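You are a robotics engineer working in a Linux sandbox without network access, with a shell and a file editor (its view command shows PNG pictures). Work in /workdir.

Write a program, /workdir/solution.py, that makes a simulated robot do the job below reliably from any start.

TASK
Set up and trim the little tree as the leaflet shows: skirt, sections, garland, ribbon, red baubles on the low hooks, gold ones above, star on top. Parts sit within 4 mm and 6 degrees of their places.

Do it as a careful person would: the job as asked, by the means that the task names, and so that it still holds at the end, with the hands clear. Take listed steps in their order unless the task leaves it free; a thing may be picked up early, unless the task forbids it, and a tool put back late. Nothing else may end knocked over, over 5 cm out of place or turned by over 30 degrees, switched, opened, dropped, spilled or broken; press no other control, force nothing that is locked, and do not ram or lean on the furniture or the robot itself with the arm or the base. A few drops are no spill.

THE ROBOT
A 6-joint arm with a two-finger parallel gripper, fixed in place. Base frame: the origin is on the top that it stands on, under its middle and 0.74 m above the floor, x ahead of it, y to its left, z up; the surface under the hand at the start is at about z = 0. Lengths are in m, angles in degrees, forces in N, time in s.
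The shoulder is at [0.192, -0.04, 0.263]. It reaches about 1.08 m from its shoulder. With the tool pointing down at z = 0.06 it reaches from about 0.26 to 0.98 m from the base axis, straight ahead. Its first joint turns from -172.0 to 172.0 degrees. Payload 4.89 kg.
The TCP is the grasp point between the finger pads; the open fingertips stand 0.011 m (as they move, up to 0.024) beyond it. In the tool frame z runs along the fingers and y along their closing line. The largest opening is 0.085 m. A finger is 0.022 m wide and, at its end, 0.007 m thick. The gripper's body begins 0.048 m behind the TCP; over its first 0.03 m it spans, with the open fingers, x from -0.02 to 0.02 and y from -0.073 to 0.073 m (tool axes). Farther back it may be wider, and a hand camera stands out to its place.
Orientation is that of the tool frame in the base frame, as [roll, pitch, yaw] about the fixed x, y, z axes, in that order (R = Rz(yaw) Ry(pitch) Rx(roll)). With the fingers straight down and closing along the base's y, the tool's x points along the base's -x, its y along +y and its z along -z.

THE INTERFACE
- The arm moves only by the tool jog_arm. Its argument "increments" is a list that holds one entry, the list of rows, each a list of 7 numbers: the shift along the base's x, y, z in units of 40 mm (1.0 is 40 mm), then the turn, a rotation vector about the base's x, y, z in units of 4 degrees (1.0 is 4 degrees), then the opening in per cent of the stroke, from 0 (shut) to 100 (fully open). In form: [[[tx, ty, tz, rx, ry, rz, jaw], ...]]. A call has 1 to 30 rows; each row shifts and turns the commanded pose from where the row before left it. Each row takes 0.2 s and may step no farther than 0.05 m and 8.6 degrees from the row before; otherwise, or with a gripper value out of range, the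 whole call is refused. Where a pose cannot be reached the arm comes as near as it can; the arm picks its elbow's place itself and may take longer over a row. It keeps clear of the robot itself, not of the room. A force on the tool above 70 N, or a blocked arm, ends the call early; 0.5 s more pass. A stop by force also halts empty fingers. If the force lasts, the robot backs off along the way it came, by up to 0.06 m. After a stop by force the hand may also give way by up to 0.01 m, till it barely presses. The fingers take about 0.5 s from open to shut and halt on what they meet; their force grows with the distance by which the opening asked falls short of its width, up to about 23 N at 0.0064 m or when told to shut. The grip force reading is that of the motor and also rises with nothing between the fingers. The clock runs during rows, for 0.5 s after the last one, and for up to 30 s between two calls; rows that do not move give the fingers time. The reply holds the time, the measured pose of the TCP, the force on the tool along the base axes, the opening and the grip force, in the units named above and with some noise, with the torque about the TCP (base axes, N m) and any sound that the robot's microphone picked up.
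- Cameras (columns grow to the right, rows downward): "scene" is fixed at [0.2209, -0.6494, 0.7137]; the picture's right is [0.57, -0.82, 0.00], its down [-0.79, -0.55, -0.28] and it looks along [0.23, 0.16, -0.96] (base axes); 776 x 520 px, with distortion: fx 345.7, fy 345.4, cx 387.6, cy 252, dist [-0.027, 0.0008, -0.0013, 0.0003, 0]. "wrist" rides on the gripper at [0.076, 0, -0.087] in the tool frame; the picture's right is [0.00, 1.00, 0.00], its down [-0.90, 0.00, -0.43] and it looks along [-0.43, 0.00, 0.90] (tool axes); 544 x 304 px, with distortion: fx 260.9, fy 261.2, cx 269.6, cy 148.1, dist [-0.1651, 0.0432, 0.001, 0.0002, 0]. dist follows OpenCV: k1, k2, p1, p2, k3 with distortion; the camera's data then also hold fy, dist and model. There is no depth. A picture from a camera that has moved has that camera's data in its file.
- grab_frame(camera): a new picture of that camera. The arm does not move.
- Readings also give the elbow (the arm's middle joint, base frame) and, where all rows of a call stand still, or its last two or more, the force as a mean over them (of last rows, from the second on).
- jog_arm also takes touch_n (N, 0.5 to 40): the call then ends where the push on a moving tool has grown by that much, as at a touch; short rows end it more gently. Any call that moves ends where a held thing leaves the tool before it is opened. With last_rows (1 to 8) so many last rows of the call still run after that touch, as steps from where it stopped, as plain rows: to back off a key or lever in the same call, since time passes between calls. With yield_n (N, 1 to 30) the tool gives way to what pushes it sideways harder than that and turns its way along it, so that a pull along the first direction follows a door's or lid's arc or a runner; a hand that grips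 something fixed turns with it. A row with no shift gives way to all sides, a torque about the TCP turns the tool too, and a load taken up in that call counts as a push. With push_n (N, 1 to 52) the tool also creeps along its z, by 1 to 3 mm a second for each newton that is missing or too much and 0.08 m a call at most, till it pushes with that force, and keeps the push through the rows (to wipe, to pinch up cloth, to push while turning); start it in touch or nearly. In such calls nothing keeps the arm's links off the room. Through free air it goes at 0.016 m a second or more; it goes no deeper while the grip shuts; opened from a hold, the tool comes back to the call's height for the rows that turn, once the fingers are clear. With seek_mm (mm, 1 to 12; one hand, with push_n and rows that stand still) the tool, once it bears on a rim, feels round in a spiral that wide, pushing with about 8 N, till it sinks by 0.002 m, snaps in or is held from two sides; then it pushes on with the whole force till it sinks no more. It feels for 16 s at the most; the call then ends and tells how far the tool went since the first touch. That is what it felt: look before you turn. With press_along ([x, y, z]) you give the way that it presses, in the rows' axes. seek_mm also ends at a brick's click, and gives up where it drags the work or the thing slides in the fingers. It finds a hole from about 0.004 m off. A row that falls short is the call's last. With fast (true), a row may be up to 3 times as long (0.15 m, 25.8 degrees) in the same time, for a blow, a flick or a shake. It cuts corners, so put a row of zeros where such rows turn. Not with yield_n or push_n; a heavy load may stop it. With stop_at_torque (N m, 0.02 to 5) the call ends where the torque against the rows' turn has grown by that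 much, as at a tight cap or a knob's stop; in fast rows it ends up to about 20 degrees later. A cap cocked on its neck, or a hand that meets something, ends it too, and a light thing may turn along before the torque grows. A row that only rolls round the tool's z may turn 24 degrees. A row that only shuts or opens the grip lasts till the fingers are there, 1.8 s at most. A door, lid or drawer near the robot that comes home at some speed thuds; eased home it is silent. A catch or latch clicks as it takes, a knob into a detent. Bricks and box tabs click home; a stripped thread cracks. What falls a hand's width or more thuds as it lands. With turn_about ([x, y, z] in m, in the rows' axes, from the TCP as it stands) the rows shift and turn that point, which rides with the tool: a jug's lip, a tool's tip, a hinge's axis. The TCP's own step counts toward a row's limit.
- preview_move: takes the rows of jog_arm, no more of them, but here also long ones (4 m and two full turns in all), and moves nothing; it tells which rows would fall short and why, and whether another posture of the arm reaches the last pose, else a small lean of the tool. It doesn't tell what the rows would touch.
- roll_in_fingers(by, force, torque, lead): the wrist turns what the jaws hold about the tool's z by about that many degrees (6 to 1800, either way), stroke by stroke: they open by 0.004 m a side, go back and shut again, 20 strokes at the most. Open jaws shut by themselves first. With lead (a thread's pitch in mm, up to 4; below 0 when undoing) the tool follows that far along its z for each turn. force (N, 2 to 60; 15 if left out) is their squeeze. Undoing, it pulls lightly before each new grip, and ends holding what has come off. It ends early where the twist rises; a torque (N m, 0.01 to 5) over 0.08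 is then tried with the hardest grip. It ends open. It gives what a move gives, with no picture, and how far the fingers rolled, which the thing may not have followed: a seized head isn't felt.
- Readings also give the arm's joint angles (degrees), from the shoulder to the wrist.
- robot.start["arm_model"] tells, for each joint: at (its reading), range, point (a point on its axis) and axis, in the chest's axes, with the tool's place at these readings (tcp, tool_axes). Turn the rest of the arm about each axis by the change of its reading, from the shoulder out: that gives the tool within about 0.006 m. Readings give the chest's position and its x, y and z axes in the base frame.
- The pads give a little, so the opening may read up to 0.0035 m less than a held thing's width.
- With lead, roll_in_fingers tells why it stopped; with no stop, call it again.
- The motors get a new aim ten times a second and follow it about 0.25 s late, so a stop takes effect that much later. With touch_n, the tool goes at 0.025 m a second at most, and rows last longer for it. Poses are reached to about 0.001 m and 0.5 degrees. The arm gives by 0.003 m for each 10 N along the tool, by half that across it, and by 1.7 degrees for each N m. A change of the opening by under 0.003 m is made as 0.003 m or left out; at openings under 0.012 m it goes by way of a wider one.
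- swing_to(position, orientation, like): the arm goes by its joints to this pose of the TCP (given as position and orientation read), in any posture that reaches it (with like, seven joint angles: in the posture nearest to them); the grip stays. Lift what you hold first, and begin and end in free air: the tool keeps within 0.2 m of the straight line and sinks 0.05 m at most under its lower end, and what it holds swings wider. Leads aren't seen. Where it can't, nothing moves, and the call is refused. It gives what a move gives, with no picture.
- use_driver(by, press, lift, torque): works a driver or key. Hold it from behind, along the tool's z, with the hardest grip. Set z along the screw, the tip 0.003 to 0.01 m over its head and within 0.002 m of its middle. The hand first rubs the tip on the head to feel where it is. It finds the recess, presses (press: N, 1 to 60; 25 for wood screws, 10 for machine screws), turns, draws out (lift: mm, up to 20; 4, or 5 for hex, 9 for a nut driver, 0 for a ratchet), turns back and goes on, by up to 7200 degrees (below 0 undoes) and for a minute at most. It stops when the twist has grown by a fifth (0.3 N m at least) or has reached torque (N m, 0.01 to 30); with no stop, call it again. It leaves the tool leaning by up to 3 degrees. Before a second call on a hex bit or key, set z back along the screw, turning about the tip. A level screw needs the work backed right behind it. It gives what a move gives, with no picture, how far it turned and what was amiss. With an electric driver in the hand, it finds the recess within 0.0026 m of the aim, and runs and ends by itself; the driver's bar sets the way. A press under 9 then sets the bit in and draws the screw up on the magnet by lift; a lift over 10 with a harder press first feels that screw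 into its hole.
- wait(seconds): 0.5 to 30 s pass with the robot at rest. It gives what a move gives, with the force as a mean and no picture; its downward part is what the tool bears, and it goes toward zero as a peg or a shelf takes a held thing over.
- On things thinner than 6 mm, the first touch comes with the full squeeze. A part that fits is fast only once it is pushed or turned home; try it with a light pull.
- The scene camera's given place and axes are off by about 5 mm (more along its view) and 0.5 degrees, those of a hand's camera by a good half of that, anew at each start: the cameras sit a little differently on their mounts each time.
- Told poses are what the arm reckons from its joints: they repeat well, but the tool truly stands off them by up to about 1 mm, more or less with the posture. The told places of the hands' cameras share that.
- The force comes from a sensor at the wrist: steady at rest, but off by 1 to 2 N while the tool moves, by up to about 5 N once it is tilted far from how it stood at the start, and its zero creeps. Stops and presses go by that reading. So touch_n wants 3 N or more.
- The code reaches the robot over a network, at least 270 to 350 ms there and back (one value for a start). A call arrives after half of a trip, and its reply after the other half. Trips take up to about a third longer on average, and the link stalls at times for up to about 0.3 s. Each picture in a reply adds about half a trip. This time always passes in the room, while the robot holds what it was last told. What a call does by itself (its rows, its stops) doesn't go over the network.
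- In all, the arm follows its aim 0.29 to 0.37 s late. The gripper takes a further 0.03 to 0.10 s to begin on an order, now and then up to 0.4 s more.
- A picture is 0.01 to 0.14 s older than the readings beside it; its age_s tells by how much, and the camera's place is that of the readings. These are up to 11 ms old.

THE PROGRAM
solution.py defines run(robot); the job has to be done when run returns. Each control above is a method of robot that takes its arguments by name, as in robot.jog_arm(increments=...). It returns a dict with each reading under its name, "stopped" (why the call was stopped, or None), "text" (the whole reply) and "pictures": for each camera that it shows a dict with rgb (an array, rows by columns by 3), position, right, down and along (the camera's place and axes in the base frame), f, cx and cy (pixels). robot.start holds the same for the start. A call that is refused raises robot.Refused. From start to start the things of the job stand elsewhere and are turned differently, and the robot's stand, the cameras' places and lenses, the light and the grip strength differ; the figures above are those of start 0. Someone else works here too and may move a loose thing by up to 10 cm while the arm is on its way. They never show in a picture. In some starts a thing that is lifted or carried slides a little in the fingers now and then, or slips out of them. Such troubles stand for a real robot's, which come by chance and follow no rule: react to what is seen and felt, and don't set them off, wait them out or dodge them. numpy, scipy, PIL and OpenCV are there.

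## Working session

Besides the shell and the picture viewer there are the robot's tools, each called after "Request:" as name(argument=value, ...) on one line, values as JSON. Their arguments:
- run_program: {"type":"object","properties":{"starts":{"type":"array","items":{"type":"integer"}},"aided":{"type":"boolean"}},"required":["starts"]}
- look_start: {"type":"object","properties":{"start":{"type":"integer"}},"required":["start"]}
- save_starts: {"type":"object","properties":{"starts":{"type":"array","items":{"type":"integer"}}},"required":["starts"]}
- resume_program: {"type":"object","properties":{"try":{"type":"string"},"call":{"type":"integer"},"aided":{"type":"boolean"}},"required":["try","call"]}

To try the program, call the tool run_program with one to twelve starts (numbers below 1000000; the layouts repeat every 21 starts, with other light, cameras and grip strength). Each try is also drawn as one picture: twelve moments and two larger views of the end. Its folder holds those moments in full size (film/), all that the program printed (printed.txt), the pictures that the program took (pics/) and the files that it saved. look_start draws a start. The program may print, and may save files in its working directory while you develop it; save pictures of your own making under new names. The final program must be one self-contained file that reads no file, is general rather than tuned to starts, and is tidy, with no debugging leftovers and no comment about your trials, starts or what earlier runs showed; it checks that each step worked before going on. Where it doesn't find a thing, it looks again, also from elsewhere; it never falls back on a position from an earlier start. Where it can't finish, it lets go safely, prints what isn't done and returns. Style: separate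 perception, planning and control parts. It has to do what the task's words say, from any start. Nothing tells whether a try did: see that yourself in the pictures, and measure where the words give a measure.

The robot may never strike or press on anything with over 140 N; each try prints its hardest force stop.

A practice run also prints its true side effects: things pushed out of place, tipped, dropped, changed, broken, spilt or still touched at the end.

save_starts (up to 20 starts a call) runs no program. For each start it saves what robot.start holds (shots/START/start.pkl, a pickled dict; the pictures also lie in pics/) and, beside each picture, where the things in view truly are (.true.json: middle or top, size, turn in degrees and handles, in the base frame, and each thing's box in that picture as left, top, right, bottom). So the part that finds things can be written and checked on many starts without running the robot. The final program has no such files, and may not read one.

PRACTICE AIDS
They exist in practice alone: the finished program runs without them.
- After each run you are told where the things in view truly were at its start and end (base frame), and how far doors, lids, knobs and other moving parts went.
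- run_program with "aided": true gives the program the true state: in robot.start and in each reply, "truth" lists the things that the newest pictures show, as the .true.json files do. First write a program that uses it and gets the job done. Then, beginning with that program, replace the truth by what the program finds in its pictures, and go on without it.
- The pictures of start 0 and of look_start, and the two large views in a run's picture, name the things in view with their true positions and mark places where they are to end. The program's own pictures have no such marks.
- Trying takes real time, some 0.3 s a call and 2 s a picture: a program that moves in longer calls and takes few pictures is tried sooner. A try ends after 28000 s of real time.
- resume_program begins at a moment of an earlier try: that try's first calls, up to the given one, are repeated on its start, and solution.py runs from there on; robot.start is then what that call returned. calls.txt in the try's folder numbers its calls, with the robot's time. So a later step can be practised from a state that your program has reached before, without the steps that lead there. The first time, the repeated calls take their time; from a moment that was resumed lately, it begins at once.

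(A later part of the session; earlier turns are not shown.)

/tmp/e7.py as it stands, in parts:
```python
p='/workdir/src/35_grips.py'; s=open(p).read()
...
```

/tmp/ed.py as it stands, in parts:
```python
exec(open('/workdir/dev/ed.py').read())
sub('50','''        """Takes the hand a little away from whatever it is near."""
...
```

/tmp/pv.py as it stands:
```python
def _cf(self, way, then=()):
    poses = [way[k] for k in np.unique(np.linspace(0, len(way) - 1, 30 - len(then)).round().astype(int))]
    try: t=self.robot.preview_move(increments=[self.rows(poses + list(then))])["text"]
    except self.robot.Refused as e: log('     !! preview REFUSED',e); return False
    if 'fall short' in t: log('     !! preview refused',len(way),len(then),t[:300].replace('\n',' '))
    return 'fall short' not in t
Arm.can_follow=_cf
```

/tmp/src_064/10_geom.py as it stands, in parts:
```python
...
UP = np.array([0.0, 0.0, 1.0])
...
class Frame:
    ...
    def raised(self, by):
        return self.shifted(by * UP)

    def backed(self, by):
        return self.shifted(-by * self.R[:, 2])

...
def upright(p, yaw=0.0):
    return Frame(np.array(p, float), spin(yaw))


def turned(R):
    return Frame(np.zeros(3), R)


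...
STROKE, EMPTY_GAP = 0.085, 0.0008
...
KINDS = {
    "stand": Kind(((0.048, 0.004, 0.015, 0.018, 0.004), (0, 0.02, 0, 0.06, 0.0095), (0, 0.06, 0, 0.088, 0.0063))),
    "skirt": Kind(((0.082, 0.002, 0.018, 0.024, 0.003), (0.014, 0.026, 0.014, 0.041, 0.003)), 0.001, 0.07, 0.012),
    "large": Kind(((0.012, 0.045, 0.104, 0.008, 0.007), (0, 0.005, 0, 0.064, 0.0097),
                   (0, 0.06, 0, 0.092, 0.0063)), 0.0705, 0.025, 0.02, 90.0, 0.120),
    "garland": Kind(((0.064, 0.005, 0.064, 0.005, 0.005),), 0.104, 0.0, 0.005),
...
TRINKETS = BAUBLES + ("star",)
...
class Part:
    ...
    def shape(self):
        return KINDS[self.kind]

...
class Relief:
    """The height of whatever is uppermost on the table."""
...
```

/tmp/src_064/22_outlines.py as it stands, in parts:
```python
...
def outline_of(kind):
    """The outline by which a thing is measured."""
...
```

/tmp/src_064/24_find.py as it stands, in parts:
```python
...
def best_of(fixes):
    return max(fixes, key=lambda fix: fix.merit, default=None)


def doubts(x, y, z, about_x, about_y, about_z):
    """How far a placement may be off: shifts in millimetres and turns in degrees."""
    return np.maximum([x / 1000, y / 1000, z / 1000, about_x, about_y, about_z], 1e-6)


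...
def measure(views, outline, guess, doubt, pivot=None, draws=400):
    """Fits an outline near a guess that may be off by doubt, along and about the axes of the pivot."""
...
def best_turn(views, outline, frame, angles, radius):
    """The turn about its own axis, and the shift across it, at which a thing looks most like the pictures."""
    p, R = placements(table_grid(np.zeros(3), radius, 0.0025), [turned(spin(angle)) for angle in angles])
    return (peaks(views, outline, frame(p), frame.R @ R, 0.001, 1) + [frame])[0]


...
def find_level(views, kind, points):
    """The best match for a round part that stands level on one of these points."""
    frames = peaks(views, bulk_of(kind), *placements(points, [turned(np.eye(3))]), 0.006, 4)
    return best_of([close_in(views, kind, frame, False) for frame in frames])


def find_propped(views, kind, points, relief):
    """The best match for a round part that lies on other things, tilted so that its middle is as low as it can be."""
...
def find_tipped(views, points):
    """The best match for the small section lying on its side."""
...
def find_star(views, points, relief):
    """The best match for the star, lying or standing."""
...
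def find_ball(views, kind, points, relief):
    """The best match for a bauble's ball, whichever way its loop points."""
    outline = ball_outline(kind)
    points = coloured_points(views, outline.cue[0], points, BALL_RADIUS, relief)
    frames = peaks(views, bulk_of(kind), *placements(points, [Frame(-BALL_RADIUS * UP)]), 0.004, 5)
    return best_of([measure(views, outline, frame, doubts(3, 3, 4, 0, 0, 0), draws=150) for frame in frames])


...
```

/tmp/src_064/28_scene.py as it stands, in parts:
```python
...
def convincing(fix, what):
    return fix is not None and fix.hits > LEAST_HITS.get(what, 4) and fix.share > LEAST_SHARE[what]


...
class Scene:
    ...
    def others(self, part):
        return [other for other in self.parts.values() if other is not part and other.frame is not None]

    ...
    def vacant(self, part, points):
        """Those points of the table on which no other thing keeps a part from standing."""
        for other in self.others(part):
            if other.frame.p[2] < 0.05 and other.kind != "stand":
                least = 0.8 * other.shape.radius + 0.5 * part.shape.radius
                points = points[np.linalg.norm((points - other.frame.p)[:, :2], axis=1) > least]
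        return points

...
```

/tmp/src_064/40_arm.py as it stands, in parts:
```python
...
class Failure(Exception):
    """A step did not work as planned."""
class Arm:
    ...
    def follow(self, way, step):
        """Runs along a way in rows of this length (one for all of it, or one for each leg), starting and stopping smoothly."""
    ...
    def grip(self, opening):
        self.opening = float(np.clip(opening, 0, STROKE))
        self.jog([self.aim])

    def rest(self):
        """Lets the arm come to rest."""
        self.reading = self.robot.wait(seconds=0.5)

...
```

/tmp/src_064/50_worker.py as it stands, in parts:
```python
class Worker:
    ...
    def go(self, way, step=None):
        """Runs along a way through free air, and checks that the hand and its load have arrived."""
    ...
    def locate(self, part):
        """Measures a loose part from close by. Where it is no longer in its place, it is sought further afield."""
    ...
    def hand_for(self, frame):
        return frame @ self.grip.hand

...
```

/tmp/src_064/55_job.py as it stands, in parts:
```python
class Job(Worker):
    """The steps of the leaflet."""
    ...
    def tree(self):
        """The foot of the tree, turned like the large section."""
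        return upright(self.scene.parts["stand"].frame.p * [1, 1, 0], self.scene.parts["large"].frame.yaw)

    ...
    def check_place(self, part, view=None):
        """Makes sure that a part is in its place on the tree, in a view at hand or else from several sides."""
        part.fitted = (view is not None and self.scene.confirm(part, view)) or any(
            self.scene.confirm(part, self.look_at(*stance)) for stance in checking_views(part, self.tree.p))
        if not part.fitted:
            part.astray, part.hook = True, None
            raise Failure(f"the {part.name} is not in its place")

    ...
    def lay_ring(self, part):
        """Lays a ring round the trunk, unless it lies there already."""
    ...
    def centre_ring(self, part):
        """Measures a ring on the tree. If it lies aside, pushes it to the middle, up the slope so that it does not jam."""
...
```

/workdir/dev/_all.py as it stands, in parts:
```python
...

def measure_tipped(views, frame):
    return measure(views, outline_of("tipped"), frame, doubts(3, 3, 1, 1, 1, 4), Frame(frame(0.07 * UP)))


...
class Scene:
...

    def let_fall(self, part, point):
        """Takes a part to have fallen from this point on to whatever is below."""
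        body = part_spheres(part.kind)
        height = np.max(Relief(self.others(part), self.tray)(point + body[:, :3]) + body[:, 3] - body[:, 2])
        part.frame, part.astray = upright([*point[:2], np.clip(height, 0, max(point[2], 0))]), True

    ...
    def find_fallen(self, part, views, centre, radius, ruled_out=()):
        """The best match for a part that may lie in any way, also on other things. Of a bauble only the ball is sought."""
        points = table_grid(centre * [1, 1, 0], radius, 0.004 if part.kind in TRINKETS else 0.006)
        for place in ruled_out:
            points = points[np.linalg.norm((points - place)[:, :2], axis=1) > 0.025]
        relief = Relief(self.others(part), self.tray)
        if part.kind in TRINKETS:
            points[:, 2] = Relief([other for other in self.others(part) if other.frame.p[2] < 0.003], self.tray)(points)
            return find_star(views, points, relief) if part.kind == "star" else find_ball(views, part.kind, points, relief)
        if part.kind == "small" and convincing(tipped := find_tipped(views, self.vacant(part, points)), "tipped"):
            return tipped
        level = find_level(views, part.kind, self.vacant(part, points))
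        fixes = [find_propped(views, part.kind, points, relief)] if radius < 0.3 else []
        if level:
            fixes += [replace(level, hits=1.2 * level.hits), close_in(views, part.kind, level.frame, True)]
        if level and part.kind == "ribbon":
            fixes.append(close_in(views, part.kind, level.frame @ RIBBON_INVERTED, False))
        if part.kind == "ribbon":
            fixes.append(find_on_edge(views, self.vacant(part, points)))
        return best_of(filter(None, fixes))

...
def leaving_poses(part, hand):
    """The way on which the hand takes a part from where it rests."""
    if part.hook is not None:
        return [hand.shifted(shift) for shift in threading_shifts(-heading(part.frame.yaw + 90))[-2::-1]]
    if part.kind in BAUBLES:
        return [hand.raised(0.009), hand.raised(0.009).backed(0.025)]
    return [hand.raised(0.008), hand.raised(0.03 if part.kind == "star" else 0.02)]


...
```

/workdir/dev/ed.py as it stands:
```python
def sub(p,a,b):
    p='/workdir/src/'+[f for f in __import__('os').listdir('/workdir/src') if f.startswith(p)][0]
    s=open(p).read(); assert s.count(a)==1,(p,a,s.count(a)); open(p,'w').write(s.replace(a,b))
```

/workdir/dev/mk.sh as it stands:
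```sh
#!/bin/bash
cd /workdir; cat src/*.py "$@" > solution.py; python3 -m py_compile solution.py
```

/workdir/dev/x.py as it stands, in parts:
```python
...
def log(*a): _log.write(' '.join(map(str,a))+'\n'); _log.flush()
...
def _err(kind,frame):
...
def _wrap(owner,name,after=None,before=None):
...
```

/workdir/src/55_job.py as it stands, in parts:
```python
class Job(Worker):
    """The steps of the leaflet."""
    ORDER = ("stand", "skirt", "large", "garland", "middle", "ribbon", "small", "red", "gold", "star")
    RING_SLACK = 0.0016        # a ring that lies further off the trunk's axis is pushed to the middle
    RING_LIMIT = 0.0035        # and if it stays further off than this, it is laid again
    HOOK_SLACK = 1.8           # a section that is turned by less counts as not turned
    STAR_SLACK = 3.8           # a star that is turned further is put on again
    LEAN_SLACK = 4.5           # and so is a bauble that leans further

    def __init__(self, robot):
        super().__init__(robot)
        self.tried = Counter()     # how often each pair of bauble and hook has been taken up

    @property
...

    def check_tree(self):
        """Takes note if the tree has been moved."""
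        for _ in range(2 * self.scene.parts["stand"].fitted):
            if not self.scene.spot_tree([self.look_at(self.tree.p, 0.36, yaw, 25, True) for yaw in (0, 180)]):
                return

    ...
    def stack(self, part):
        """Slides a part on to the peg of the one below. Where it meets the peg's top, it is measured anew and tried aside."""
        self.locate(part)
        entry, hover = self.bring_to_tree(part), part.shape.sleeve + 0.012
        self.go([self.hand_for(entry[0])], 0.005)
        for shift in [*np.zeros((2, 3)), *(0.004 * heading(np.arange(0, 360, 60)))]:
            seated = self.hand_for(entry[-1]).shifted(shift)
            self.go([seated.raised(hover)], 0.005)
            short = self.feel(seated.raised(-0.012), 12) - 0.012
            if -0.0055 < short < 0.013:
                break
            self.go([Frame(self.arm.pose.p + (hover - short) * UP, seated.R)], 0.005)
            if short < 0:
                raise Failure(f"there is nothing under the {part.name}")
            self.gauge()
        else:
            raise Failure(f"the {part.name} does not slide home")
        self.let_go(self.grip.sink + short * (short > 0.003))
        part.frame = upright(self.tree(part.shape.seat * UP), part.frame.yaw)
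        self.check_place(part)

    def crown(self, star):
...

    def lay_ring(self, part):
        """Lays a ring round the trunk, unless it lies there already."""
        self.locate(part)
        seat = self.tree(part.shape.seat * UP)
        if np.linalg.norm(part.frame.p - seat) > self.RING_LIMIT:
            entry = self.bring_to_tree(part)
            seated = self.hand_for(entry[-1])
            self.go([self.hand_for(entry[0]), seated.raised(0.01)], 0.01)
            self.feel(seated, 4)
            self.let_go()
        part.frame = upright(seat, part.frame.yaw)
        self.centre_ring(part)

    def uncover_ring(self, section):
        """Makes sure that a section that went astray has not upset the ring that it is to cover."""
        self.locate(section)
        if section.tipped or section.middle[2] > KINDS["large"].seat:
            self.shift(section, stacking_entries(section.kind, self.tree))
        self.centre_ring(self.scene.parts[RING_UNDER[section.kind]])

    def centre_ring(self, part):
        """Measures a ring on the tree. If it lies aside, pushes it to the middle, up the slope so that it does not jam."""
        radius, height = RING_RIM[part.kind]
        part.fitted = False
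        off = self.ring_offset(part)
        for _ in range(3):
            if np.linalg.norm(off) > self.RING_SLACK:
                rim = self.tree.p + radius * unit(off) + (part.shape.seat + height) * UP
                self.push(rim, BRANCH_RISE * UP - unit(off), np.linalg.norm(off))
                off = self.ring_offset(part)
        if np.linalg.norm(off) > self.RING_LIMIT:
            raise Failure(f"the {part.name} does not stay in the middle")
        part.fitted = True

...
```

```bash
cd /workdir && md5sum solution.py && sed -n '105,150p' runs/064_start3019/calls.txt | cut -c1-160 | tr '\n' ';'; echo; head -3 runs/064_start3019/calls.txt; ls runs/064_start3019/pics | grep png | tr '\n' ' '; cat runs/064_start3019/pics/176_wrist.json | head -40
```

```text
8b351cee56a48ef13d64c86c14bd379c  solution.py
105 260.1 s grab_frame;106 260.7 s preview_move;107 267.3 s jog_arm;108 267.6 s grab_frame;109 268.2 s preview_move;110 275.3 s jog_arm;111 277.0 s jog_arm;112 281.0 s jog_arm;113 285.5 s jog_arm;114 289.1 s jog_arm;115 289.5 s preview_move;116 292.3 s jog_arm;117 292.6 s grab_frame;118 293.2 s preview_move;119 299.6 s jog_arm;120 300.0 s grab_frame;121 300.6 s preview_move;122 303.4 s jog_arm;123 303.8 s grab_frame;124 305.8 s preview_move;125 306.7 s preview_move;126 309.7 s jog_arm;127 310.1 s grab_frame;128 312.6 s jog_arm;129 316.5 s jog_arm;130 317.9 s jog_arm;131 320.3 s jog_arm;132 320.6 s grab_frame;133 322.2 s preview_move;134 326.4 s jog_arm;135 327.7 s wait;136 328.1 s preview_move;137 331.1 s jog_arm;138 331.6 s preview_move;139 338.2 s jog_arm;140 338.5 s grab_frame;141 339.2 s preview_move;142 346.2 s jog_arm;143 348.0 s jog_arm;144 348.3 s grab_frame;145 349.6 s preview_move;146 352.1 s jog_arm;147 352.4 s grab_frame;148 353.0 s preview_move;149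 356.4 s jog_arm;150 356.7 s grab_frame;
1 2.1 s jog_arm
2 2.5 s preview_move
3 7.9 s jog_arm
000_scene.png 000_wrist.png 005_wrist.png 008_wrist.png 012_wrist.png 018_wrist.png 021_wrist.png 025_wrist.png 029_wrist.png 033_wrist.png 037_wrist.png 041_wrist.png 048_wrist.png 054_wrist.png 058_wrist.png 072_wrist.png 075_wrist.png 082_wrist.png 089_wrist.png 092_wrist.png 103_wrist.png 106_wrist.png 111_wrist.png 117_wrist.png 120_wrist.png 129_wrist.png 133_wrist.png 143_wrist.png 146_wrist.png 150_wrist.png 154_wrist.png 160_wrist.png 169_wrist.png 173_wrist.png 176_wrist.png 180_wrist.png 183_wrist.png 186_wrist.png 191_wrist.png 195_wrist.png 201_wrist.png 205_wrist.png 209_wrist.png 212_wrist.png 215_wrist.png 218_wrist.png 223_wrist.png 227_wrist.png 230_wrist.png 234_wrist.png 237_wrist.png 245_wrist.png 249_wrist.png 252_wrist.png 255_wrist.png 258_wrist.png 266_wrist.png 271_wrist.png 274_wrist.png 277_wrist.png 280_wrist.png 288_wrist.png {"position": [0.1691, -0.5206, 0.4203], "right": [-0.2595, 0.9657, 0.0014], "down": [0.6778, 0.1812, 0.7126], "along": [0.6879, 0.1858, -0.7016], "f": 260.9, "cx": 269.6, "cy": 148.1, "fy": 261.2, "dist": [-0.1651, 0.0432, 0.001, 0.0002, 0], "model": "radial", "age_s": 0.019}
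```

```bash
cd /workdir && cat dev/ed.py && python3 - <<'E'
exec(open('/workdir/dev/ed.py').read())
sub('35','''    return [hand.raised(0.008), hand.raised(0.03 if part.kind == "star" else 0.02)]
''','''    may_be_on_peg = part.kind == "star" or part.frame.p[2] > part.shape.seat - 0.01
    return [hand.raised(0.008), hand.raised(max(0.02, may_be_on_peg * (part.shape.sleeve + 0.008)))]
''')
sub('24','''def measure_tipped(views, frame):''','''def find_seated(views, kind, seat):
    """The best match for a part that has come down on its own peg, however it is turned."""
    outline, period = outline_of(kind), KINDS[kind].period
    frame = best_turn(views, outline, seat, np.arange(0, period or 1, 1.5), 0.0)
    return measure(views, outline, frame, doubts(1.5, 1.5, 1, 0, 0, 2 * bool(period)))


def measure_tipped(views, frame):''')
sub('28','''    def let_fall(self, part, point):''','''    def seat_of(self, part):
        """A part in its place on the tree, turned as it is now."""
        return upright(self.parts["stand"].frame.p * [1, 1, 0] + part.shape.seat * UP, part.frame.yaw)

    def let_fall(self, part, point):''')
sub('28','''        relief = Relief(self.others(part), self.tray)
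        if part.kind in TRINKETS:
            points[:, 2] = Relief([other for other in self.others(part) if other.frame.p[2] < 0.003], self.tray)(points)
            return find_star(views, points, relief) if part.kind == "star" else find_ball(views, part.kind, points, relief)
        if part.kind == "small" and convincing(tipped := find_tipped(views, self.vacant(part, points)), "tipped"):
            return tipped
        level = find_level(views, part.kind, self.vacant(part, points))
        fixes = [find_propped(views, part.kind, points, relief)] if radius < 0.3 else []
''','''        relief, seat = Relief(self.others(part), self.tray), self.seat_of(part)
        near_peg = part.shape.sleeve and np.any(np.linalg.norm((points - seat.p)[:, :2], axis=1) < 0.01)
        fixes = [find_seated(views, part.kind, seat)] if near_peg else []
        if part.kind in TRINKETS:
            points[:, 2] = Relief([other for other in self.others(part) if other.frame.p[2] < 0.003], self.tray)(points)
            loose = find_star(views, points, relief) if part.kind == "star" else find_ball(views, part.kind, points, relief)
            return best_of(filter(None, fixes + [loose]))
        if part.kind == "small" and convincing(tipped := find_tipped(views, self.vacant(part, points)), "tipped"):
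            return tipped
        level = find_level(views, part.kind, self.vacant(part, points))
        if radius < 0.3:
            fixes.append(find_propped(views, part.kind, points, relief))
''')
sub('55','''        part.frame = upright(self.tree(part.shape.seat * UP), part.frame.yaw)
        self.check_place(part)
''','''        part.frame = self.scene.seat_of(part)
        self.check_place(part)
''')
sub('55','''    def lay_ring(self, part):
        """Lays a ring round the trunk, unless it lies there already."""
        self.locate(part)
        seat = self.tree(part.shape.seat * UP)
        if np.linalg.norm(part.frame.p - seat) > self.RING_LIMIT:
''','''    def lay_ring(self, part):
        """Lays a ring round the trunk, unless it lies there already."""
        self.locate(part)
        if not self.is_seated(part):
''')
sub('55','''        part.frame = upright(seat, part.frame.yaw)
        self.centre_ring(part)
''','''        part.frame = self.scene.seat_of(part)
        self.centre_ring(part)
''')
sub('55','''        """Makes sure that a section that went astray has not upset the ring that it is to cover."""
        self.locate(section)
''','''        """Makes sure that a section that went astray has not upset the ring that it is to cover. From its peg it cannot."""
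        self.locate(section)
        if self.is_seated(section):
            return
''')
sub('55','''    def check_tree(self):''','''    def is_seated(self, part):
        return np.linalg.norm(part.frame.p - self.scene.seat_of(part).p) < self.SEAT_LIMIT

    def check_tree(self):''')
sub('55','''    RING_SLACK = 0.0016        # a ring that lies further off the trunk's axis is pushed to the middle
    RING_LIMIT = 0.0035        # and if it stays further off than this, it is laid again
''','''    SEAT_LIMIT = 0.0035        # a part that lies further off its seat is not in its place
    RING_SLACK = 0.0016        # a ring that lies further off the trunk's axis is pushed to the middle
''')
sub('55','''        if np.linalg.norm(off) > self.RING_LIMIT:''','''        if np.linalg.norm(off) > self.SEAT_LIMIT:''')
E
cat > /tmp/drop.py <<'E'

_dropped=set(); _btt=Job.bring_to_tree
def _drop(self,part):
    entry=_btt(self,part)
    if part.shape.sleeve and part.kind not in _dropped:
        _dropped.add(part.kind); log('NOTE TEST DROP',part.kind)
        self.go([self.hand_for(entry[0])],0.005)
        at=self.arm.pose
        self.arm.grip(self.grip.release); self.arm.rest()
        self.arm.follow([self.arm.aim.backed(0.045)],0.008); self.arm.grip(0)
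        if self.arm.gap>=EMPTY_GAP: log('NOTE gap after drop',self.arm.gap)
        self.scene.let_fall(part,(at@self.grip.held).p); self.carried=None
        raise Failure(f'the {part.name} was dropped by the test')
    return entry
Job.bring_to_tree=_drop
_wrap(G,'find_seated',lambda r,v,k,s:log('     seated? %s %.2f/%.0f merit %.2f'%(k,r.share,r.sought,r.merit),_err(k,r.frame)))
_wrap(G,'find_propped',lambda r,v,k,*a:r and log('     propped? %s %.2f/%.0f merit %.2f'%(k,r.share,r.sought,r.merit),_err(k,r.frame)))
_wrap(G,'find_star',lambda r,v,*a:r and log('     loose star? %.2f/%.0f merit %.2f'%(r.share,r.sought,r.merit),_err('star',r.frame)))
_wrap(G,'find_tipped',lambda r,v,*a:r and log('     tipped? %.2f/%.0f hits %.0f'%(r.share,r.sought,r.hits),np.round(r.frame.p,3)))
E
grep -n RING_LIMIT src/*.py; dev/mk.sh dev/x.py /tmp/pv.py /tmp/drop.py
```

```text
def sub(p,a,b):
    p='/workdir/src/'+[f for f in __import__('os').listdir('/workdir/src') if f.startswith(p)][0]
    s=open(p).read(); assert s.count(a)==1,(p,a,s.count(a)); open(p,'w').write(s.replace(a,b))
```

Request:
run_program(starts=[3019,2,5,8], aided=true)

```text
start 3019: the program ran to its end; ended at 2009 s after 880 calls; force stops 3, the hardest at 93 N; side effects: none; picture: runs/065_start3019/film.png
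truly, at the start (base frame, m): little tree stand middle [0.352, -0.475, 0.047], turned 102.0 degrees; large tree section middle [0.392, -0.902, 0.047], turned 95.0 degrees; mini red bauble middle [0.238, -0.261, 0.034], turned 107.0 degrees; mini red bauble middle [0.225, -0.217, 0.034], turned 107.0 degrees; small tree section middle [0.466, -0.041, 0.05], turned 90.0 degrees; mini gold bauble middle [0.208, -0.318, 0.034], turned 107.0 degrees; wired bead garland middle [0.22, -0.649, 0.005], turned 87.0 degrees; mini gold bauble middle [0.194, -0.274, 0.034], turned 107.0 degrees; mini gold bauble middle [0.181, -0.23, 0.034], turned 107.0 degrees; middle tree section middle [0.425, -0.285, 0.044], turned 90.0 degrees; wired ribbon hoop middle [0.302, -0.043, 0.009], turned 75.0 degrees; star topper middle [0.189, -0.176, 0.049], turned 107.0 degrees; little tree skirt middle [0.416, -0.661, 0.022], turned 79.0 degrees; bauble holder middle [0.216, -0.268, 0.014], turned 107.0 degrees
truly, at the end (base frame, m): mini red bauble middle [0.265, -0.349, 0.034], turned 107.0 degrees; mini red bauble middle [0.252, -0.305, 0.034], turned 107.0 degrees; large tree section middle [0.55, -0.416, 0.117], turned -108.0 degrees; mini red bauble middle [0.238, -0.261, 0.034], turned 107.0 degrees; mini red bauble middle [0.225, -0.217, 0.034], turned 107.0 degrees; small tree section middle [0.436, -0.783, 0.05], turned 32.0 degrees; mini gold bauble middle [0.221, -0.362, 0.034], turned 107.0 degrees; mini gold bauble middle [0.208, -0.318, 0.034], turned 107.0 degrees; wired bead garland middle [0.546, -0.379, 0.11], turned -64.0 degrees; mini gold bauble middle [0.194, -0.274, 0.034], turned 107.0 degrees; mini gold bauble middle [0.181, -0.23, 0.034], turned 107.0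 degrees; middle tree section middle [0.55, -0.416, 0.188], turned -12.0 degrees; wired ribbon hoop middle [0.567, -0.413, 0.184], turned 5.0 degrees; star topper middle [0.189, -0.176, 0.049], turned 107.0 degrees; little tree skirt middle [0.551, -0.415, 0.023], turned -112.0 degrees
Trouble: the skirt was dropped by the test.
Trouble: the large section was dropped by the test.
Trouble: the middle section was dropped by the test.
Trouble: the small section was dropped by the test.
Trouble: the hand was held up on its way.
Trouble: the small section does not slide home.
Trouble: the hand was held up on its way.
Trouble: the hand was held up on its way.
Trouble: the hand was held up on its way.
Giving up: the same step keeps failing.
Not in place: small section, red bauble 1, red bauble 2, red bauble 3, red bauble 4, gold bauble 1, gold bauble 2, gold bauble 3, gold bauble 4, star.

start 2: the program ran to its end; ended at 9300 s after 2566 calls; force stops 0; side effects: mini star on the floor; picture: runs/065_start2/film.png
truly, at the start (base frame, m): little tree stand middle [0.313, -0.489, 0.047], turned 90.0 degrees; mini red bauble middle [0.213, -0.383, 0.034], turned 89.0 degrees; mini red bauble middle [0.214, -0.337, 0.034], turned 89.0 degrees; large tree section middle [0.304, -0.887, 0.047], turned 93.0 degrees; mini red bauble middle [0.215, -0.291, 0.034], turned 89.0 degrees; mini red bauble middle [0.216, -0.245, 0.034], turned 89.0 degrees; small tree section middle [0.474, -0.066, 0.05], turned 96.0 degrees; mini gold bauble middle [0.167, -0.382, 0.034], turned 89.0 degrees; mini gold bauble middle [0.168, -0.336, 0.034], turned 89.0 degrees; wired bead garland middle [0.205, -0.665, 0.005], turned 90.0 degrees; mini gold bauble middle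 [0.169, -0.29, 0.034], turned 89.0 degrees; mini gold bauble middle [0.17, -0.244, 0.034], turned 89.0 degrees; middle tree section middle [0.388, -0.286, 0.044], turned 82.0 degrees; wired ribbon hoop middle [0.225, -0.013, 0.009], turned 56.0 degrees; star topper middle [0.194, -0.195, 0.049], turned 89.0 degrees; little tree skirt middle [0.432, -0.662, 0.022], turned 97.0 degrees
truly, at the end (base frame, m): mini red bauble middle [0.252, -0.385, 0.051], turned 32.0 degrees; mini red bauble middle [0.417, -0.427, 0.051], turned 121.0 degrees; large tree section middle [0.313, -0.489, 0.117], turned 121.0 degrees; mini red bauble middle [0.375, -0.593, 0.051], turned 30.0 degrees; mini red bauble middle [0.21, -0.551, 0.051], turned -59.0 degrees; small tree section middle [0.313, -0.49, 0.262], turned 92.0 degrees; mini gold bauble middle [0.394, -0.439, 0.125], turned -58.0 degrees; mini gold bauble middle [0.263, -0.408, 0.125], turned -149.0 degrees; wired bead garland middle [0.313, -0.49, 0.109], turned -119.0 degrees; mini gold bauble middle [0.231, -0.539, 0.125], turned -59.0 degrees; mini gold bauble middle [0.363, -0.57, 0.125], turned 33.0 degrees; middle tree section middle [0.313, -0.489, 0.188], turned 121.0 degrees; wired ribbon hoop middle [0.31, -0.488, 0.184], turned -32.0 degrees; little tree skirt middle [0.314, -0.489, 0.023], turned 109.0 degrees
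Trouble: the skirt was dropped by the test.
Trouble: the large section was dropped by the test.
Trouble: the middle section was dropped by the test.
Trouble: the small section was dropped by the test.
Trouble: the small section is not where it was.
Trouble: the star was dropped by the test.
Trouble: the hand was held up on its way.
Trouble: the star is not to be found.
Trouble: the star is not to be found.
Trouble: the star is not to be found.
Trouble: the star is not to be found.
Giving up: the same step keeps failing.
Not in place: star.

start 5: the program ran to its end; ended at 2039 s after 878 calls; force stops 0; side effects: none; picture: runs/065_start5/film.png
truly, at the start (base frame, m): little tree stand middle [0.333, -0.499, 0.047], turned 120.0 degrees; mini red bauble middle [0.265, -0.37, 0.034], turned 98.0 degrees; mini red bauble middle [0.259, -0.324, 0.034], turned 98.0 degrees; large tree section middle [0.305, -0.907, 0.047], turned 74.0 degrees; mini red bauble middle [0.252, -0.279, 0.034], turned 98.0 degrees; mini red bauble middle [0.246, -0.233, 0.034], turned 98.0 degrees; small tree section middle [0.448, -0.071, 0.05], turned 92.0 degrees; mini gold bauble middle [0.219, -0.376, 0.034], turned 98.0 degrees; mini gold bauble middle [0.213, -0.33, 0.034], turned 98.0 degrees; wired bead garland middle [0.21, -0.665, 0.005], turned 90.0 degrees; mini gold bauble middle [0.207, -0.285, 0.034], turned 98.0 degrees; mini gold bauble middle [0.201, -0.239, 0.034], turned 98.0 degrees; middle tree section middle [0.432, -0.281, 0.044], turned 87.0 degrees; wired ribbon hoop middle [0.22, -0.042, 0.009], turned 98.0 degrees; star topper middle [0.217, -0.187, 0.049], turned 98.0 degrees; little tree skirt middle [0.435, -0.675, 0.022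], turned 90.0 degrees
truly, at the end (base frame, m): mini red bauble middle [0.463, -0.577, 0.051], turned 80.0 degrees; mini red bauble middle [0.226, -0.535, 0.051], turned -100.0 degrees; large tree section middle [0.345, -0.556, 0.117], turned 80.0 degrees; mini red bauble middle [0.366, -0.437, 0.051], turned 170.0 degrees; mini red bauble middle [0.324, -0.674, 0.051], turned -10.0 degrees; small tree section middle [0.345, -0.556, 0.262], turned 93.0 degrees; mini gold bauble middle [0.328, -0.65, 0.125], turned -9.0 degrees; mini gold bauble middle [0.439, -0.572, 0.125], turned 80.0 degrees; wired bead garland middle [0.344, -0.555, 0.11], turned -57.0 degrees; mini gold bauble middle [0.251, -0.539, 0.125], turned -98.0 degrees; mini gold bauble middle [0.362, -0.462, 0.125], turned 170.0 degrees; middle tree section middle [0.345, -0.556, 0.188], turned 80.0 degrees; wired ribbon hoop middle [0.345, -0.555, 0.184], turned 109.0 degrees; star topper middle [0.345, -0.556, 0.333], turned 170.0 degrees; little tree skirt middle [0.346, -0.555, 0.023], turned 87.0 degrees
Trouble: the skirt was dropped by the test.
Trouble: the large section was dropped by the test.
Trouble: the middle section was dropped by the test.
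Trouble: the small section was dropped by the test.
Trouble: the star was dropped by the test.
The tree is set up and trimmed.

start 8: the program ran to its end; ended at 2615 s after 1086 calls; force stops 1, the hardest at 99 N; side effects: none; picture: runs/065_start8/film.png
truly, at the start (base frame, m): little tree stand middle [0.303, -0.505, 0.047], turned 80.0 degrees; mini red bauble middle [0.139, -0.387, 0.034], turned 66.0 degrees; mini red bauble middle [0.157, -0.345, 0.034], turned 66.0 degrees; large tree section middle [0.355, -0.887, 0.047], turned 95.0 degrees; mini red bauble middle [0.176, -0.302, 0.034], turned 66.0 degrees; mini red bauble middle [0.194, -0.26, 0.034], turned 66.0 degrees; small tree section middle [0.465, -0.054, 0.05], turned 93.0 degrees; mini gold bauble middle [0.097, -0.368, 0.034], turned 66.0 degrees; mini gold bauble middle [0.115, -0.326, 0.034], turned 66.0 degrees; wired bead garland middle [0.21, -0.665, 0.005], turned 90.0 degrees; mini gold bauble middle [0.133, -0.284, 0.034], turned 66.0 degrees; mini gold bauble middle [0.152, -0.242, 0.034], turned 66.0 degrees; middle tree section middle [0.381, -0.27, 0.044], turned 88.0 degrees; wired ribbon hoop middle [0.28, -0.069, 0.009], turned 73.0 degrees; star topper middle [0.193, -0.205, 0.049], turned 66.0 degrees; little tree skirt middle [0.435, -0.675, 0.022], turned 90.0 degrees
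truly, at the end (base frame, m): mini red bauble middle [0.379, -0.583, 0.051], turned 30.0 degrees; mini red bauble middle [0.214, -0.541, 0.051], turned -60.0 degrees; large tree section middle [0.318, -0.479, 0.117], turned 121.0 degrees; mini red bauble middle [0.421, -0.418, 0.051], turned 121.0 degrees; mini red bauble middle [0.257, -0.376, 0.051], turned -148.0 degrees; small tree section middle [0.318, -0.48, 0.262], turned 16.0 degrees; mini gold bauble middle [0.328, -0.575, 0.125], turned 6.0 degrees; mini gold bauble middle [0.412, -0.469, 0.125], turned 97.0 degrees; wired bead garland middle [0.355, -0.47, 0.111], turned 3.0 degrees; mini gold bauble middle [0.223, -0.49, 0.125], turned -84.0 degrees; mini gold bauble middle [0.308, -0.385, 0.125], turned -175.0 degrees; middle tree section middle [0.318, -0.48, 0.188], turned 96.0 degrees; wired ribbon hoop middle [0.302, -0.491, 0.184], turned 155.0 degrees; star topper middle [0.318, -0.48, 0.333], turned 116.0 degrees; little tree skirt middle [0.317, -0.48, 0.023], turned 127.0 degrees
Trouble: the skirt was dropped by the test.
Trouble: the large section was dropped by the test.
Trouble: the middle section was dropped by the test.
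Trouble: the small section was dropped by the test.
Trouble: the small section is not to be found.
Trouble: the hand was held up on its way.
Trouble: the small section is not where it was.
Trouble: the star was dropped by the test.
Trouble: the hand was held up on its way.
Trouble: the hand was held up on its way.
Trouble: the hand was held up on its way.
Trouble: the hand was held up on its way.
Giving up: the same step keeps failing.
Not in place: star.
```

```bash
cd /workdir && for s in 3019 2; do echo "=== $s"; awk '/TEST DROP small/{f=1} f' runs/065_start$s/log.txt | cut -c1-175 | head -$([ $s = 3019 ] && echo 62 || echo 40); done
```

```text
=== 3019
NOTE TEST DROP small
     shut to 0.0
PRINT Trouble: the small section was dropped by the test.
     jog {'touch_n': 10} t 721.4 [0.3504, -0.4739, 0.4351] left [ 0.1 -0.5  0. ] F [0.1, 0.1, -0.1] gap 0.0 None
  # p074_small_build_check_tree t 731.5 hand [ 0.497 -0.473  0.211] [ 0. 25.  0.]
  # p075_small_build_check_tree t 741.5 hand [ 0.205 -0.473  0.21 ] [180.  25.  -0.]
     fix tree OK 0.45/240 [ 0.3498 -0.4737  0.0001] yaw 4.9 tilt 0.0  
== small t 741.5 cpu 142
  # p076_small_locate_sight t 745.9 hand [ 0.284 -0.473  0.406] [180.  20.   0.]
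  # p077_small_locate_sight t 750.0 hand [ 0.318 -0.531  0.406] [-120.   20.    0.]
  # p078_small_locate_sight t 755.8 hand [ 0.319 -0.416  0.406] [120.  20.  -0.]
     seated? small 0.26/273 merit 0.24 err -1 2 -1 y0 tilt 0/0
     tipped? 0.49/60 hits 29 [ 0.302 -0.496  0.056]
     fix tipped OK 0.49/60 [ 0.3021 -0.4957  0.0562] yaw -144.0 tilt 120.4  
  # p079_small_locate_sight t 765.6 hand [ 0.23  -0.472  0.195] [150.  20.   0.]
  # p080_small_locate_sight t 770.6 hand [ 0.24  -0.553  0.194] [-135.   20.   -0.]
  # p081_small_locate_sight t 777.2 hand [ 0.288 -0.406  0.234] [90. 20. -0.]
     seated? small 0.21/39 merit 0.14 err -1 2 0 y5 tilt 0/0
     tipped? 0.34/98 hits 33 [ 0.345 -0.513  0.056]
     fix tipped !!NO 0.34/98 [ 0.3447 -0.5127  0.0558] yaw -14.7 tilt 119.4  
     propped? small 0.18/103 merit 0.15 err -73 25 -50 y9 tilt 29/0
     fix small OK 0.18/103 [ 0.3006 -0.4609  0.1684] yaw 28.3 tilt 28.8 err -73 25 -50 y9 tilt 29/0 
  # p082_small_locate_sight t 787.0 hand [ 0.292 -0.389  0.335] [90. 20.  0.]
  # p083_small_locate_sight t 791.2 hand [ 0.35  -0.424  0.334] [30. 20. -0.]
  # p084_small_locate_sight t 797.0 hand [ 0.234 -0.422  0.335] [150.  20.   0.]
     seated? small 0.25/234 merit 0.23 err -2 4 -1 y0 tilt 0/0
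     tipped? 0.41/78 hits 32 [ 0.319 -0.521  0.056]
     fix tipped OK 0.41/78 [ 0.3186 -0.5208  0.0555] yaw -77.2 tilt 120.1  
  # p085_small_locate_searches t 808.1 hand [ 0.152 -0.707  0.181] [-135.   50.   -0.]
  # p086_small_locate_searches t 814.6 hand [ 0.201 -0.466  0.283] [150.  20.   0.]
     seated? small 0.17/40 merit 0.12 err -2 3 -1 y-13 tilt 0/0
     tipped? 0.53/52 hits 28 [ 0.458 -0.45   0.056]
     fix tipped !!NO 0.53/52 [ 0.4582 -0.4498  0.0556] yaw 42.5 tilt 120.1  
     propped? small 0.29/58 merit 0.22 err -60 -6 -13 y7 tilt 25/0
     fix small OK 0.29/58 [ 0.2767 -0.4673  0.2044] yaw 26.7 tilt 24.8 err -60 -6 -13 y7 tilt 25/0 
  # p087_small_locate_sight t 824.2 hand [ 0.225 -0.44   0.371] [150.  20.   0.]
  # p088_small_locate_sight t 828.4 hand [ 0.224 -0.506  0.371] [-150.   20.   -0.]
  # p089_small_locate_sight t 834.3 hand [ 0.283 -0.406  0.371] [90. 20. -0.]
     seated? small 0.24/229 merit 0.22 err -2 2 -1 y0 tilt 0/0
     tipped? 0.37/84 hits 31 [ 0.348 -0.358  0.055]
     fix tipped OK 0.37/84 [ 0.3478 -0.3576  0.0554] yaw -19.0 tilt 119.6  
  # p090_small_locate_sight t 844.5 hand [ 0.366 -0.296  0.195] [89. 20.  0.]
  # p091_small_locate_sight t 848.5 hand [ 0.423 -0.33   0.194] [30. 20.  0.]
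  # p092_small_locate_sight t 854.4 hand [ 0.285 -0.316  0.18 ] [150.  30.  -0.]
     seated? small 0.00/0 merit 0.00 err -1 2 0 y-11 tilt 0/0
     fix tipped None
     propped? small 0.29/62 merit 0.22 err -45 80 -53 y-6 tilt 25/0
     fix small OK 0.29/62 [ 0.3119 -0.4149  0.1637] yaw 14.1 tilt 24.8 err -45 80 -53 y-6 tilt 25/0 
  # p093_small_locate_sight t 859.3 hand [ 0.252 -0.373  0.33 ] [150.  20.   0.]
  # p094_small_locate_sight t 863.4 hand [ 0.311 -0.34   0.331] [90. 20. -0.]
  # p095_small_locate_sight t 869.0 hand [ 0.252 -0.439  0.332] [-150.   20.    0.]
     seated? small 0.23/192 merit 0.21 err -2 3 -1 y0 tilt 0/0
     tipped? 0.40/64 hits 26 [ 0.276 -0.43   0.056]
     fix tipped !!NO 0.40/64 [ 0.2761 -0.4298  0.0559] yaw -90.2 tilt 120.0  
     propped? small 0.15/221 merit 0.14 err 2 12 -21 y8 tilt 13/0
     fix small OK 0.23/192 [ 0.3496 -0.4723  0.2111] yaw 20.1 tilt 0.0 err -2 3 -1 y0 tilt 0/0 
     seated? small 0.17/40 merit 0.12 err -2 3 -1 y-13 tilt 0/0
     tipped? 0.53/52 hits 28 [ 0.458 -0.45   0.056]
     fix tipped !!NO 0.53/52 [ 0.4582 -0.4498  0.0556] yaw 42.5 tilt 120.1  
     propped? small 0.21/52 merit 0.15 err -19 -0 -23 y11 tilt 19/0
     fix small OK 0.20/182 [ 0.5452 -0.4236  0.    ] yaw -0.4 tilt 0.0 err 193 51 -212 y8 tilt 0/0 
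     jog {} t 884.3 [0.4028, -0.4972, 0.307] left [ 124.4    8.8 -138.2] F [-1.8, 2.0, 5.8] gap 0.0 stopped in row 8: the force on the tool passed its limit at 78 N (the 
=== 2
NOTE TEST DROP small
     shut to 0.0
PRINT Trouble: the small section was dropped by the test.
     jog {'touch_n': 10} t 744.4 [0.3112, -0.4874, 0.4342] left [ 0.1 -0.1  0. ] F [0.6, 0.7, -0.7] gap 0.0 None
  # p074_small_build_check_tree t 754.5 hand [ 0.458 -0.489  0.21 ] [ 0. 25.  0.]
  # p075_small_build_check_tree t 764.5 hand [ 0.165 -0.489  0.209] [-180.   25.   -0.]
     fix tree OK 0.34/240 [ 0.3121 -0.4885 -0.    ] yaw 2.6 tilt 0.0  
== small t 764.5 cpu 138
  # p076_small_locate_sight t 768.9 hand [ 0.245 -0.489  0.406] [180.  20.   0.]
  # p077_small_locate_sight t 773.2 hand [ 0.278 -0.546  0.406] [-120.   20.   -0.]
  # p078_small_locate_sight t 778.9 hand [ 0.278 -0.43   0.406] [121.  20.   0.]
     seated? small 0.24/273 merit 0.23 err -2 0 -1 y1 tilt 0/0
     tipped? 0.49/64 hits 32 [ 0.269 -0.521  0.055]
     fix tipped OK 0.49/64 [ 0.2686 -0.5206  0.0554] yaw -135.3 tilt 119.8  
  # p079_small_locate_sight t 790.9 hand [ 0.163 -0.627  0.14 ] [-135.   50.   -0.]
  # p080_small_locate_sight t 797.5 hand [ 0.192 -0.516  0.194] [166.  20.   0.]
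  # p081_small_locate_sight t 803.4 hand [ 0.239 -0.598  0.194] [-104.   20.   -0.]
     seated? small 0.00/0 merit 0.00 err -2 0 0 y-11 tilt 0/0
     tipped? 0.23/162 hits 37 [ 0.289 -0.506  0.053]
     fix tipped !!NO 0.23/162 [ 0.2892 -0.506   0.0526] yaw 137.8 tilt 117.9  
     propped? small 0.36/35 merit 0.23 err -76 10 -46 y4 tilt 23/0
     fix small OK 0.36/35 [ 0.2539 -0.4883  0.1705] yaw 18.4 tilt 23.0 err -76 10 -46 y4 tilt 23/0 
  # p082_small_locate_sight t 810.1 hand [ 0.23  -0.55   0.338] [-104.   20.   -0.]
  # p083_small_locate_sight t 814.4 hand [ 0.182 -0.503  0.338] [-164.   20.    0.]
  # p084_small_locate_sight t 824.2 hand [ 0.295 -0.531  0.338] [-44.  20.  -0.]
     seated? small 0.20/220 merit 0.18 err -1 -1 -1 y1 tilt 0/0
     tipped? 0.44/61 hits 27 [ 0.322 -0.541  0.056]
     fix tipped !!NO 0.44/61 [ 0.3218 -0.5405  0.0563] yaw -61.5 tilt 120.4  
     propped? small 0.16/224 merit 0.15 err 8 8 -33 y-9 tilt 16/0
     fix small OK 0.20/220 [ 0.3116 -0.4897  0.2118] yaw 42.3 tilt 0.0 err -1 -1 -1 y1 tilt 0/0 
  # p085_small_locate_searches t 836.5 hand [ 0.412 -0.587  0.47 ] [-44.  20.  -0.]
  # p086_small_locate_searches t 847.9 hand [ 0.277 -0.626  0.47 ] [-104.   20.    0.]
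     seated? small 0.27/163 merit 0.24 err -1 -1 -1 y0 tilt 0/0
     tipped? 0.40/76 hits 30 [ 0.304 -0.461  0.056]
     fix tipped OK 0.40/76 [ 0.3039 -0.4614  0.0555] yaw 36.8 tilt 120.0  
  # p087_small_locate_sight t 857.5 hand [ 0.35  -0.32   0.138] [-104.  -60.    0.]
  # p088_small_locate_sight t 866.9 hand [ 0.453 -0.449  0.138] [-179.  -60.    0.]
  # p089_small_locate_sight t 875.4 hand [ 0.232 -0.502  0.235] [-149.   20.   -0.]
   !! MOVED p089_small_locate_sight large tree section [-1.  1.  0. -3.] 3
   !! MOVED p089_small_locate_sight middle tree section [-6.  2.  0. -7.] 6
```

```bash
cd /workdir && for s in 2 5; do echo "=== $s"; awk '/TEST DROP star/{f=1} f' runs/065_start$s/log.txt | cut -c1-165 | grep -v "shut to" | head -26; done; for s in 3019 2 5 8; do echo "=== $s"; awk '/TEST DROP small/{exit} 1' runs/065_start$s/log.txt | grep -E "seated\?|propped\?" | cut -c1-90 | awk '{printf "%s %s %s | ", $1,$2,$3} END{print ""}'; done
```

```text
=== 2
NOTE TEST DROP star
NOTE gap after drop 0.0131
PRINT Trouble: the star was dropped by the test.
     jog {'touch_n': 10} t 1791.2 [0.2343, -0.5329, 0.3961] left [ 0.1 -0.4  1. ] F [-0.2, 3.9, 0.0] gap 0.0131 None
     jog {} t 1795.3 [0.4343, -0.5642, 0.3321] left [  23.7   75.4 -121.9] F [-0.3, 1.0, -0.2] gap 0.0 stopped in row 13: the held thing left the tool; the commanded
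PRINT Trouble: the hand was held up on its way.
     jog {'touch_n': 10} t 1799.7 [0.4343, -0.5641, 0.3718] left [0.1 0.  0.2] F [-0.3, 1.1, -0.6] gap 0.0 None
  # p186_star_build_check_tree t 1802.8 hand [ 0.458 -0.489  0.21 ] [ 0. 25.  0.]
  # p187_star_build_check_tree t 1814.0 hand [ 0.165 -0.488  0.21 ] [180.  25.  -0.]
     fix tree OK 0.34/240 [ 0.3124 -0.4883 -0.    ] yaw 2.6 tilt 0.0  
== star t 1814.0 cpu 296
  # p188_star_align_hooks_measure_hooks t 1821.0 hand [ 0.467 -0.396  0.232] [-149.  -45.    0.]
     fix middle OK 0.56/92 [ 0.312  -0.4885  0.1438] yaw 31.5 tilt 0.0 err -1 0 -1 y1 tilt 0/0 
     fix large OK 0.47/85 [ 0.3115 -0.4886  0.0697] yaw 30.7 tilt 0.0 err -1 0 -1 y-0 tilt 0/0 
  # p189_star_check_baubles_check_bauble t 1829.4 hand [ 0.159 -0.579  0.177] [-149.   30.    0.]
     hung 0.70 [-0.1  1.   0.4] lat -3.6 err -1 2 -1 y-1 tilt 4/1
     fix red OK 0.70/65 [ 0.2096 -0.5501  0.0218] yaw -60.3 tilt 3.7 err -1 2 -1 y-1 tilt 4/1 
     lean 1.0 err -2 1 -2 y-0 tilt 0/1
  # p190_star_check_baubles_check_bauble t 1832.5 hand [ 0.182 -0.568  0.251] [-148.   30.   -0.]
     hung 0.61 [-1.6 -1.8 -1.3] lat 2.3 err -2 1 -3 y1 tilt 2/1
     fix gold OK 0.61/65 [ 0.2282 -0.5373  0.0942] yaw -58.2 tilt 2.4 err -2 1 -3 y1 tilt 2/1 
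     lean -0.9 err -0 1 -2 y1 tilt 0/1
  # p191_star_check_baubles_check_bauble t 1845.5 hand [ 0.402 -0.642  0.178] [-59.  30.   0.]
     hung 0.79 [-0.4  0.5 -0.7] lat -2.3 err -3 1 -2 y-0 tilt 3/1
     fix red OK 0.79/65 [ 0.3726 -0.5909  0.0208] yaw 29.8 tilt 2.8 err -3 1 -2 y-0 tilt 3/1 
     lean -2.4 err -2 1 -2 y1 tilt 0/1
=== 5
NOTE TEST DROP star
PRINT Trouble: the star was dropped by the test.
     jog {'touch_n': 10} t 1664.7 [0.4063, -0.5391, 0.3901] left [0.1 0.1 0.2] F [-0.2, -0.8, 0.1] gap 0.0 None
  # p179_star_build_check_tree t 1673.4 hand [ 0.493 -0.555  0.211] [-0. 25. -0.]
  # p180_star_build_check_tree t 1683.9 hand [ 0.199 -0.555  0.21 ] [180.  25.  -0.]
     fix tree OK 0.30/240 [ 0.3461 -0.554  -0.0001] yaw -0.7 tilt 0.0  
== star t 1683.9 cpu 325
  # p181_star_align_hooks_measure_hooks t 1690.9 hand [ 0.363 -0.453  0.269] [81.  5.  0.]
     fix middle OK 0.31/84 [ 0.3459 -0.5545  0.1442] yaw 80.3 tilt 0.0 err 1 1 -0 y0 tilt 0/0 
     fix large OK 0.64/84 [ 0.3453 -0.5547  0.0706] yaw 79.8 tilt 0.0 err 0 1 0 y-0 tilt 0/0 
  # p182_star_check_baubles_check_bauble t 1703.1 hand [ 0.314 -0.73   0.178] [-101.   30.   -0.]
     hung 0.66 [ 0.6  0.5 -0.1] lat -0.1 err 1 2 -1 y-0 tilt 0/0
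     fix red OK 0.66/65 [ 0.3248 -0.6724  0.0222] yaw -10.1 tilt 0.2 err 1 2 -1 y-0 tilt 0/0 
     lean -0.3 err 0 1 -1 y-0 tilt 0/0
  # p183_star_check_baubles_check_bauble t 1706.1 hand [ 0.321 -0.705  0.252] [-100.   30.    0.]
     hung 0.56 [-1.   0.3 -0.5] lat 0.6 err 1 2 -2 y-1 tilt 1/0
     fix gold OK 0.56/65 [ 0.3288 -0.6475  0.0954] yaw -10.1 tilt 0.8 err 1 2 -2 y-1 tilt 1/0 
     lean 1.0 err 2 2 -1 y-1 tilt 0/0
  # p184_star_check_baubles_check_bauble t 1719.3 hand [ 0.52  -0.587  0.177] [-10.  30.   0.]
     hung 0.63 [0.1 0.7 0.1] lat 3.7 err -0 2 -1 y0 tilt 4/1
     fix red OK 0.63/65 [ 0.4626 -0.5766  0.0225] yaw 80.4 tilt 3.7 err -0 2 -1 y0 tilt 4/1 
     lean 0.5 err 0 1 -1 y-0 tilt 0/1
  # p185_star_check_baubles_check_bauble t 1722.2 hand [ 0.497 -0.58   0.252] [-10.  30.  -0.]
     hung 0.51 [-1.8 -1.4 -0.9] lat 2.1 err 3 1 -2 y-1 tilt 2/1
     fix gold OK 0.51/65 [ 0.4405 -0.573   0.095 ] yaw 79.4 tilt 2.1 err 3 1 -2 y-1 tilt 2/1 
     lean 1.7 err 2 2 -1 y0 tilt 0/1
=== 3019
seated? skirt 0.64/350 | propped? skirt 0.63/351 | seated? large 0.81/142 | propped? large 0.54/141 | seated? large 0.78/133 | propped? large 0.32/127 | seated? middle 0.68/144 | propped? middle 0.35/144 | seated? middle 0.67/127 | propped? middle 0.67/127 | 
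=== 2
seated? skirt 0.69/353 | propped? skirt 0.69/353 | seated? large 0.80/141 | propped? large 0.42/138 | seated? large 0.81/132 | propped? large 0.39/132 | seated? middle 0.61/144 | propped? middle 0.45/144 | seated? middle 0.60/129 | propped? middle 0.38/128 | 
=== 5
seated? skirt 0.57/360 | propped? skirt 0.58/360 | seated? large 0.45/140 | propped? large 0.27/138 | seated? large 0.45/131 | propped? large 0.26/126 | seated? middle 0.35/144 | propped? middle 0.21/144 | seated? middle 0.35/134 | propped? middle 0.35/134 | 
=== 8
seated? skirt 0.63/347 | propped? skirt 0.64/347 | seated? large 0.62/143 | propped? large 0.36/137 | seated? large 0.68/136 | propped? large 0.25/137 | seated? middle 0.55/144 | propped? middle 0.50/144 | seated? middle 0.51/143 | propped? middle 0.33/142 | 
```

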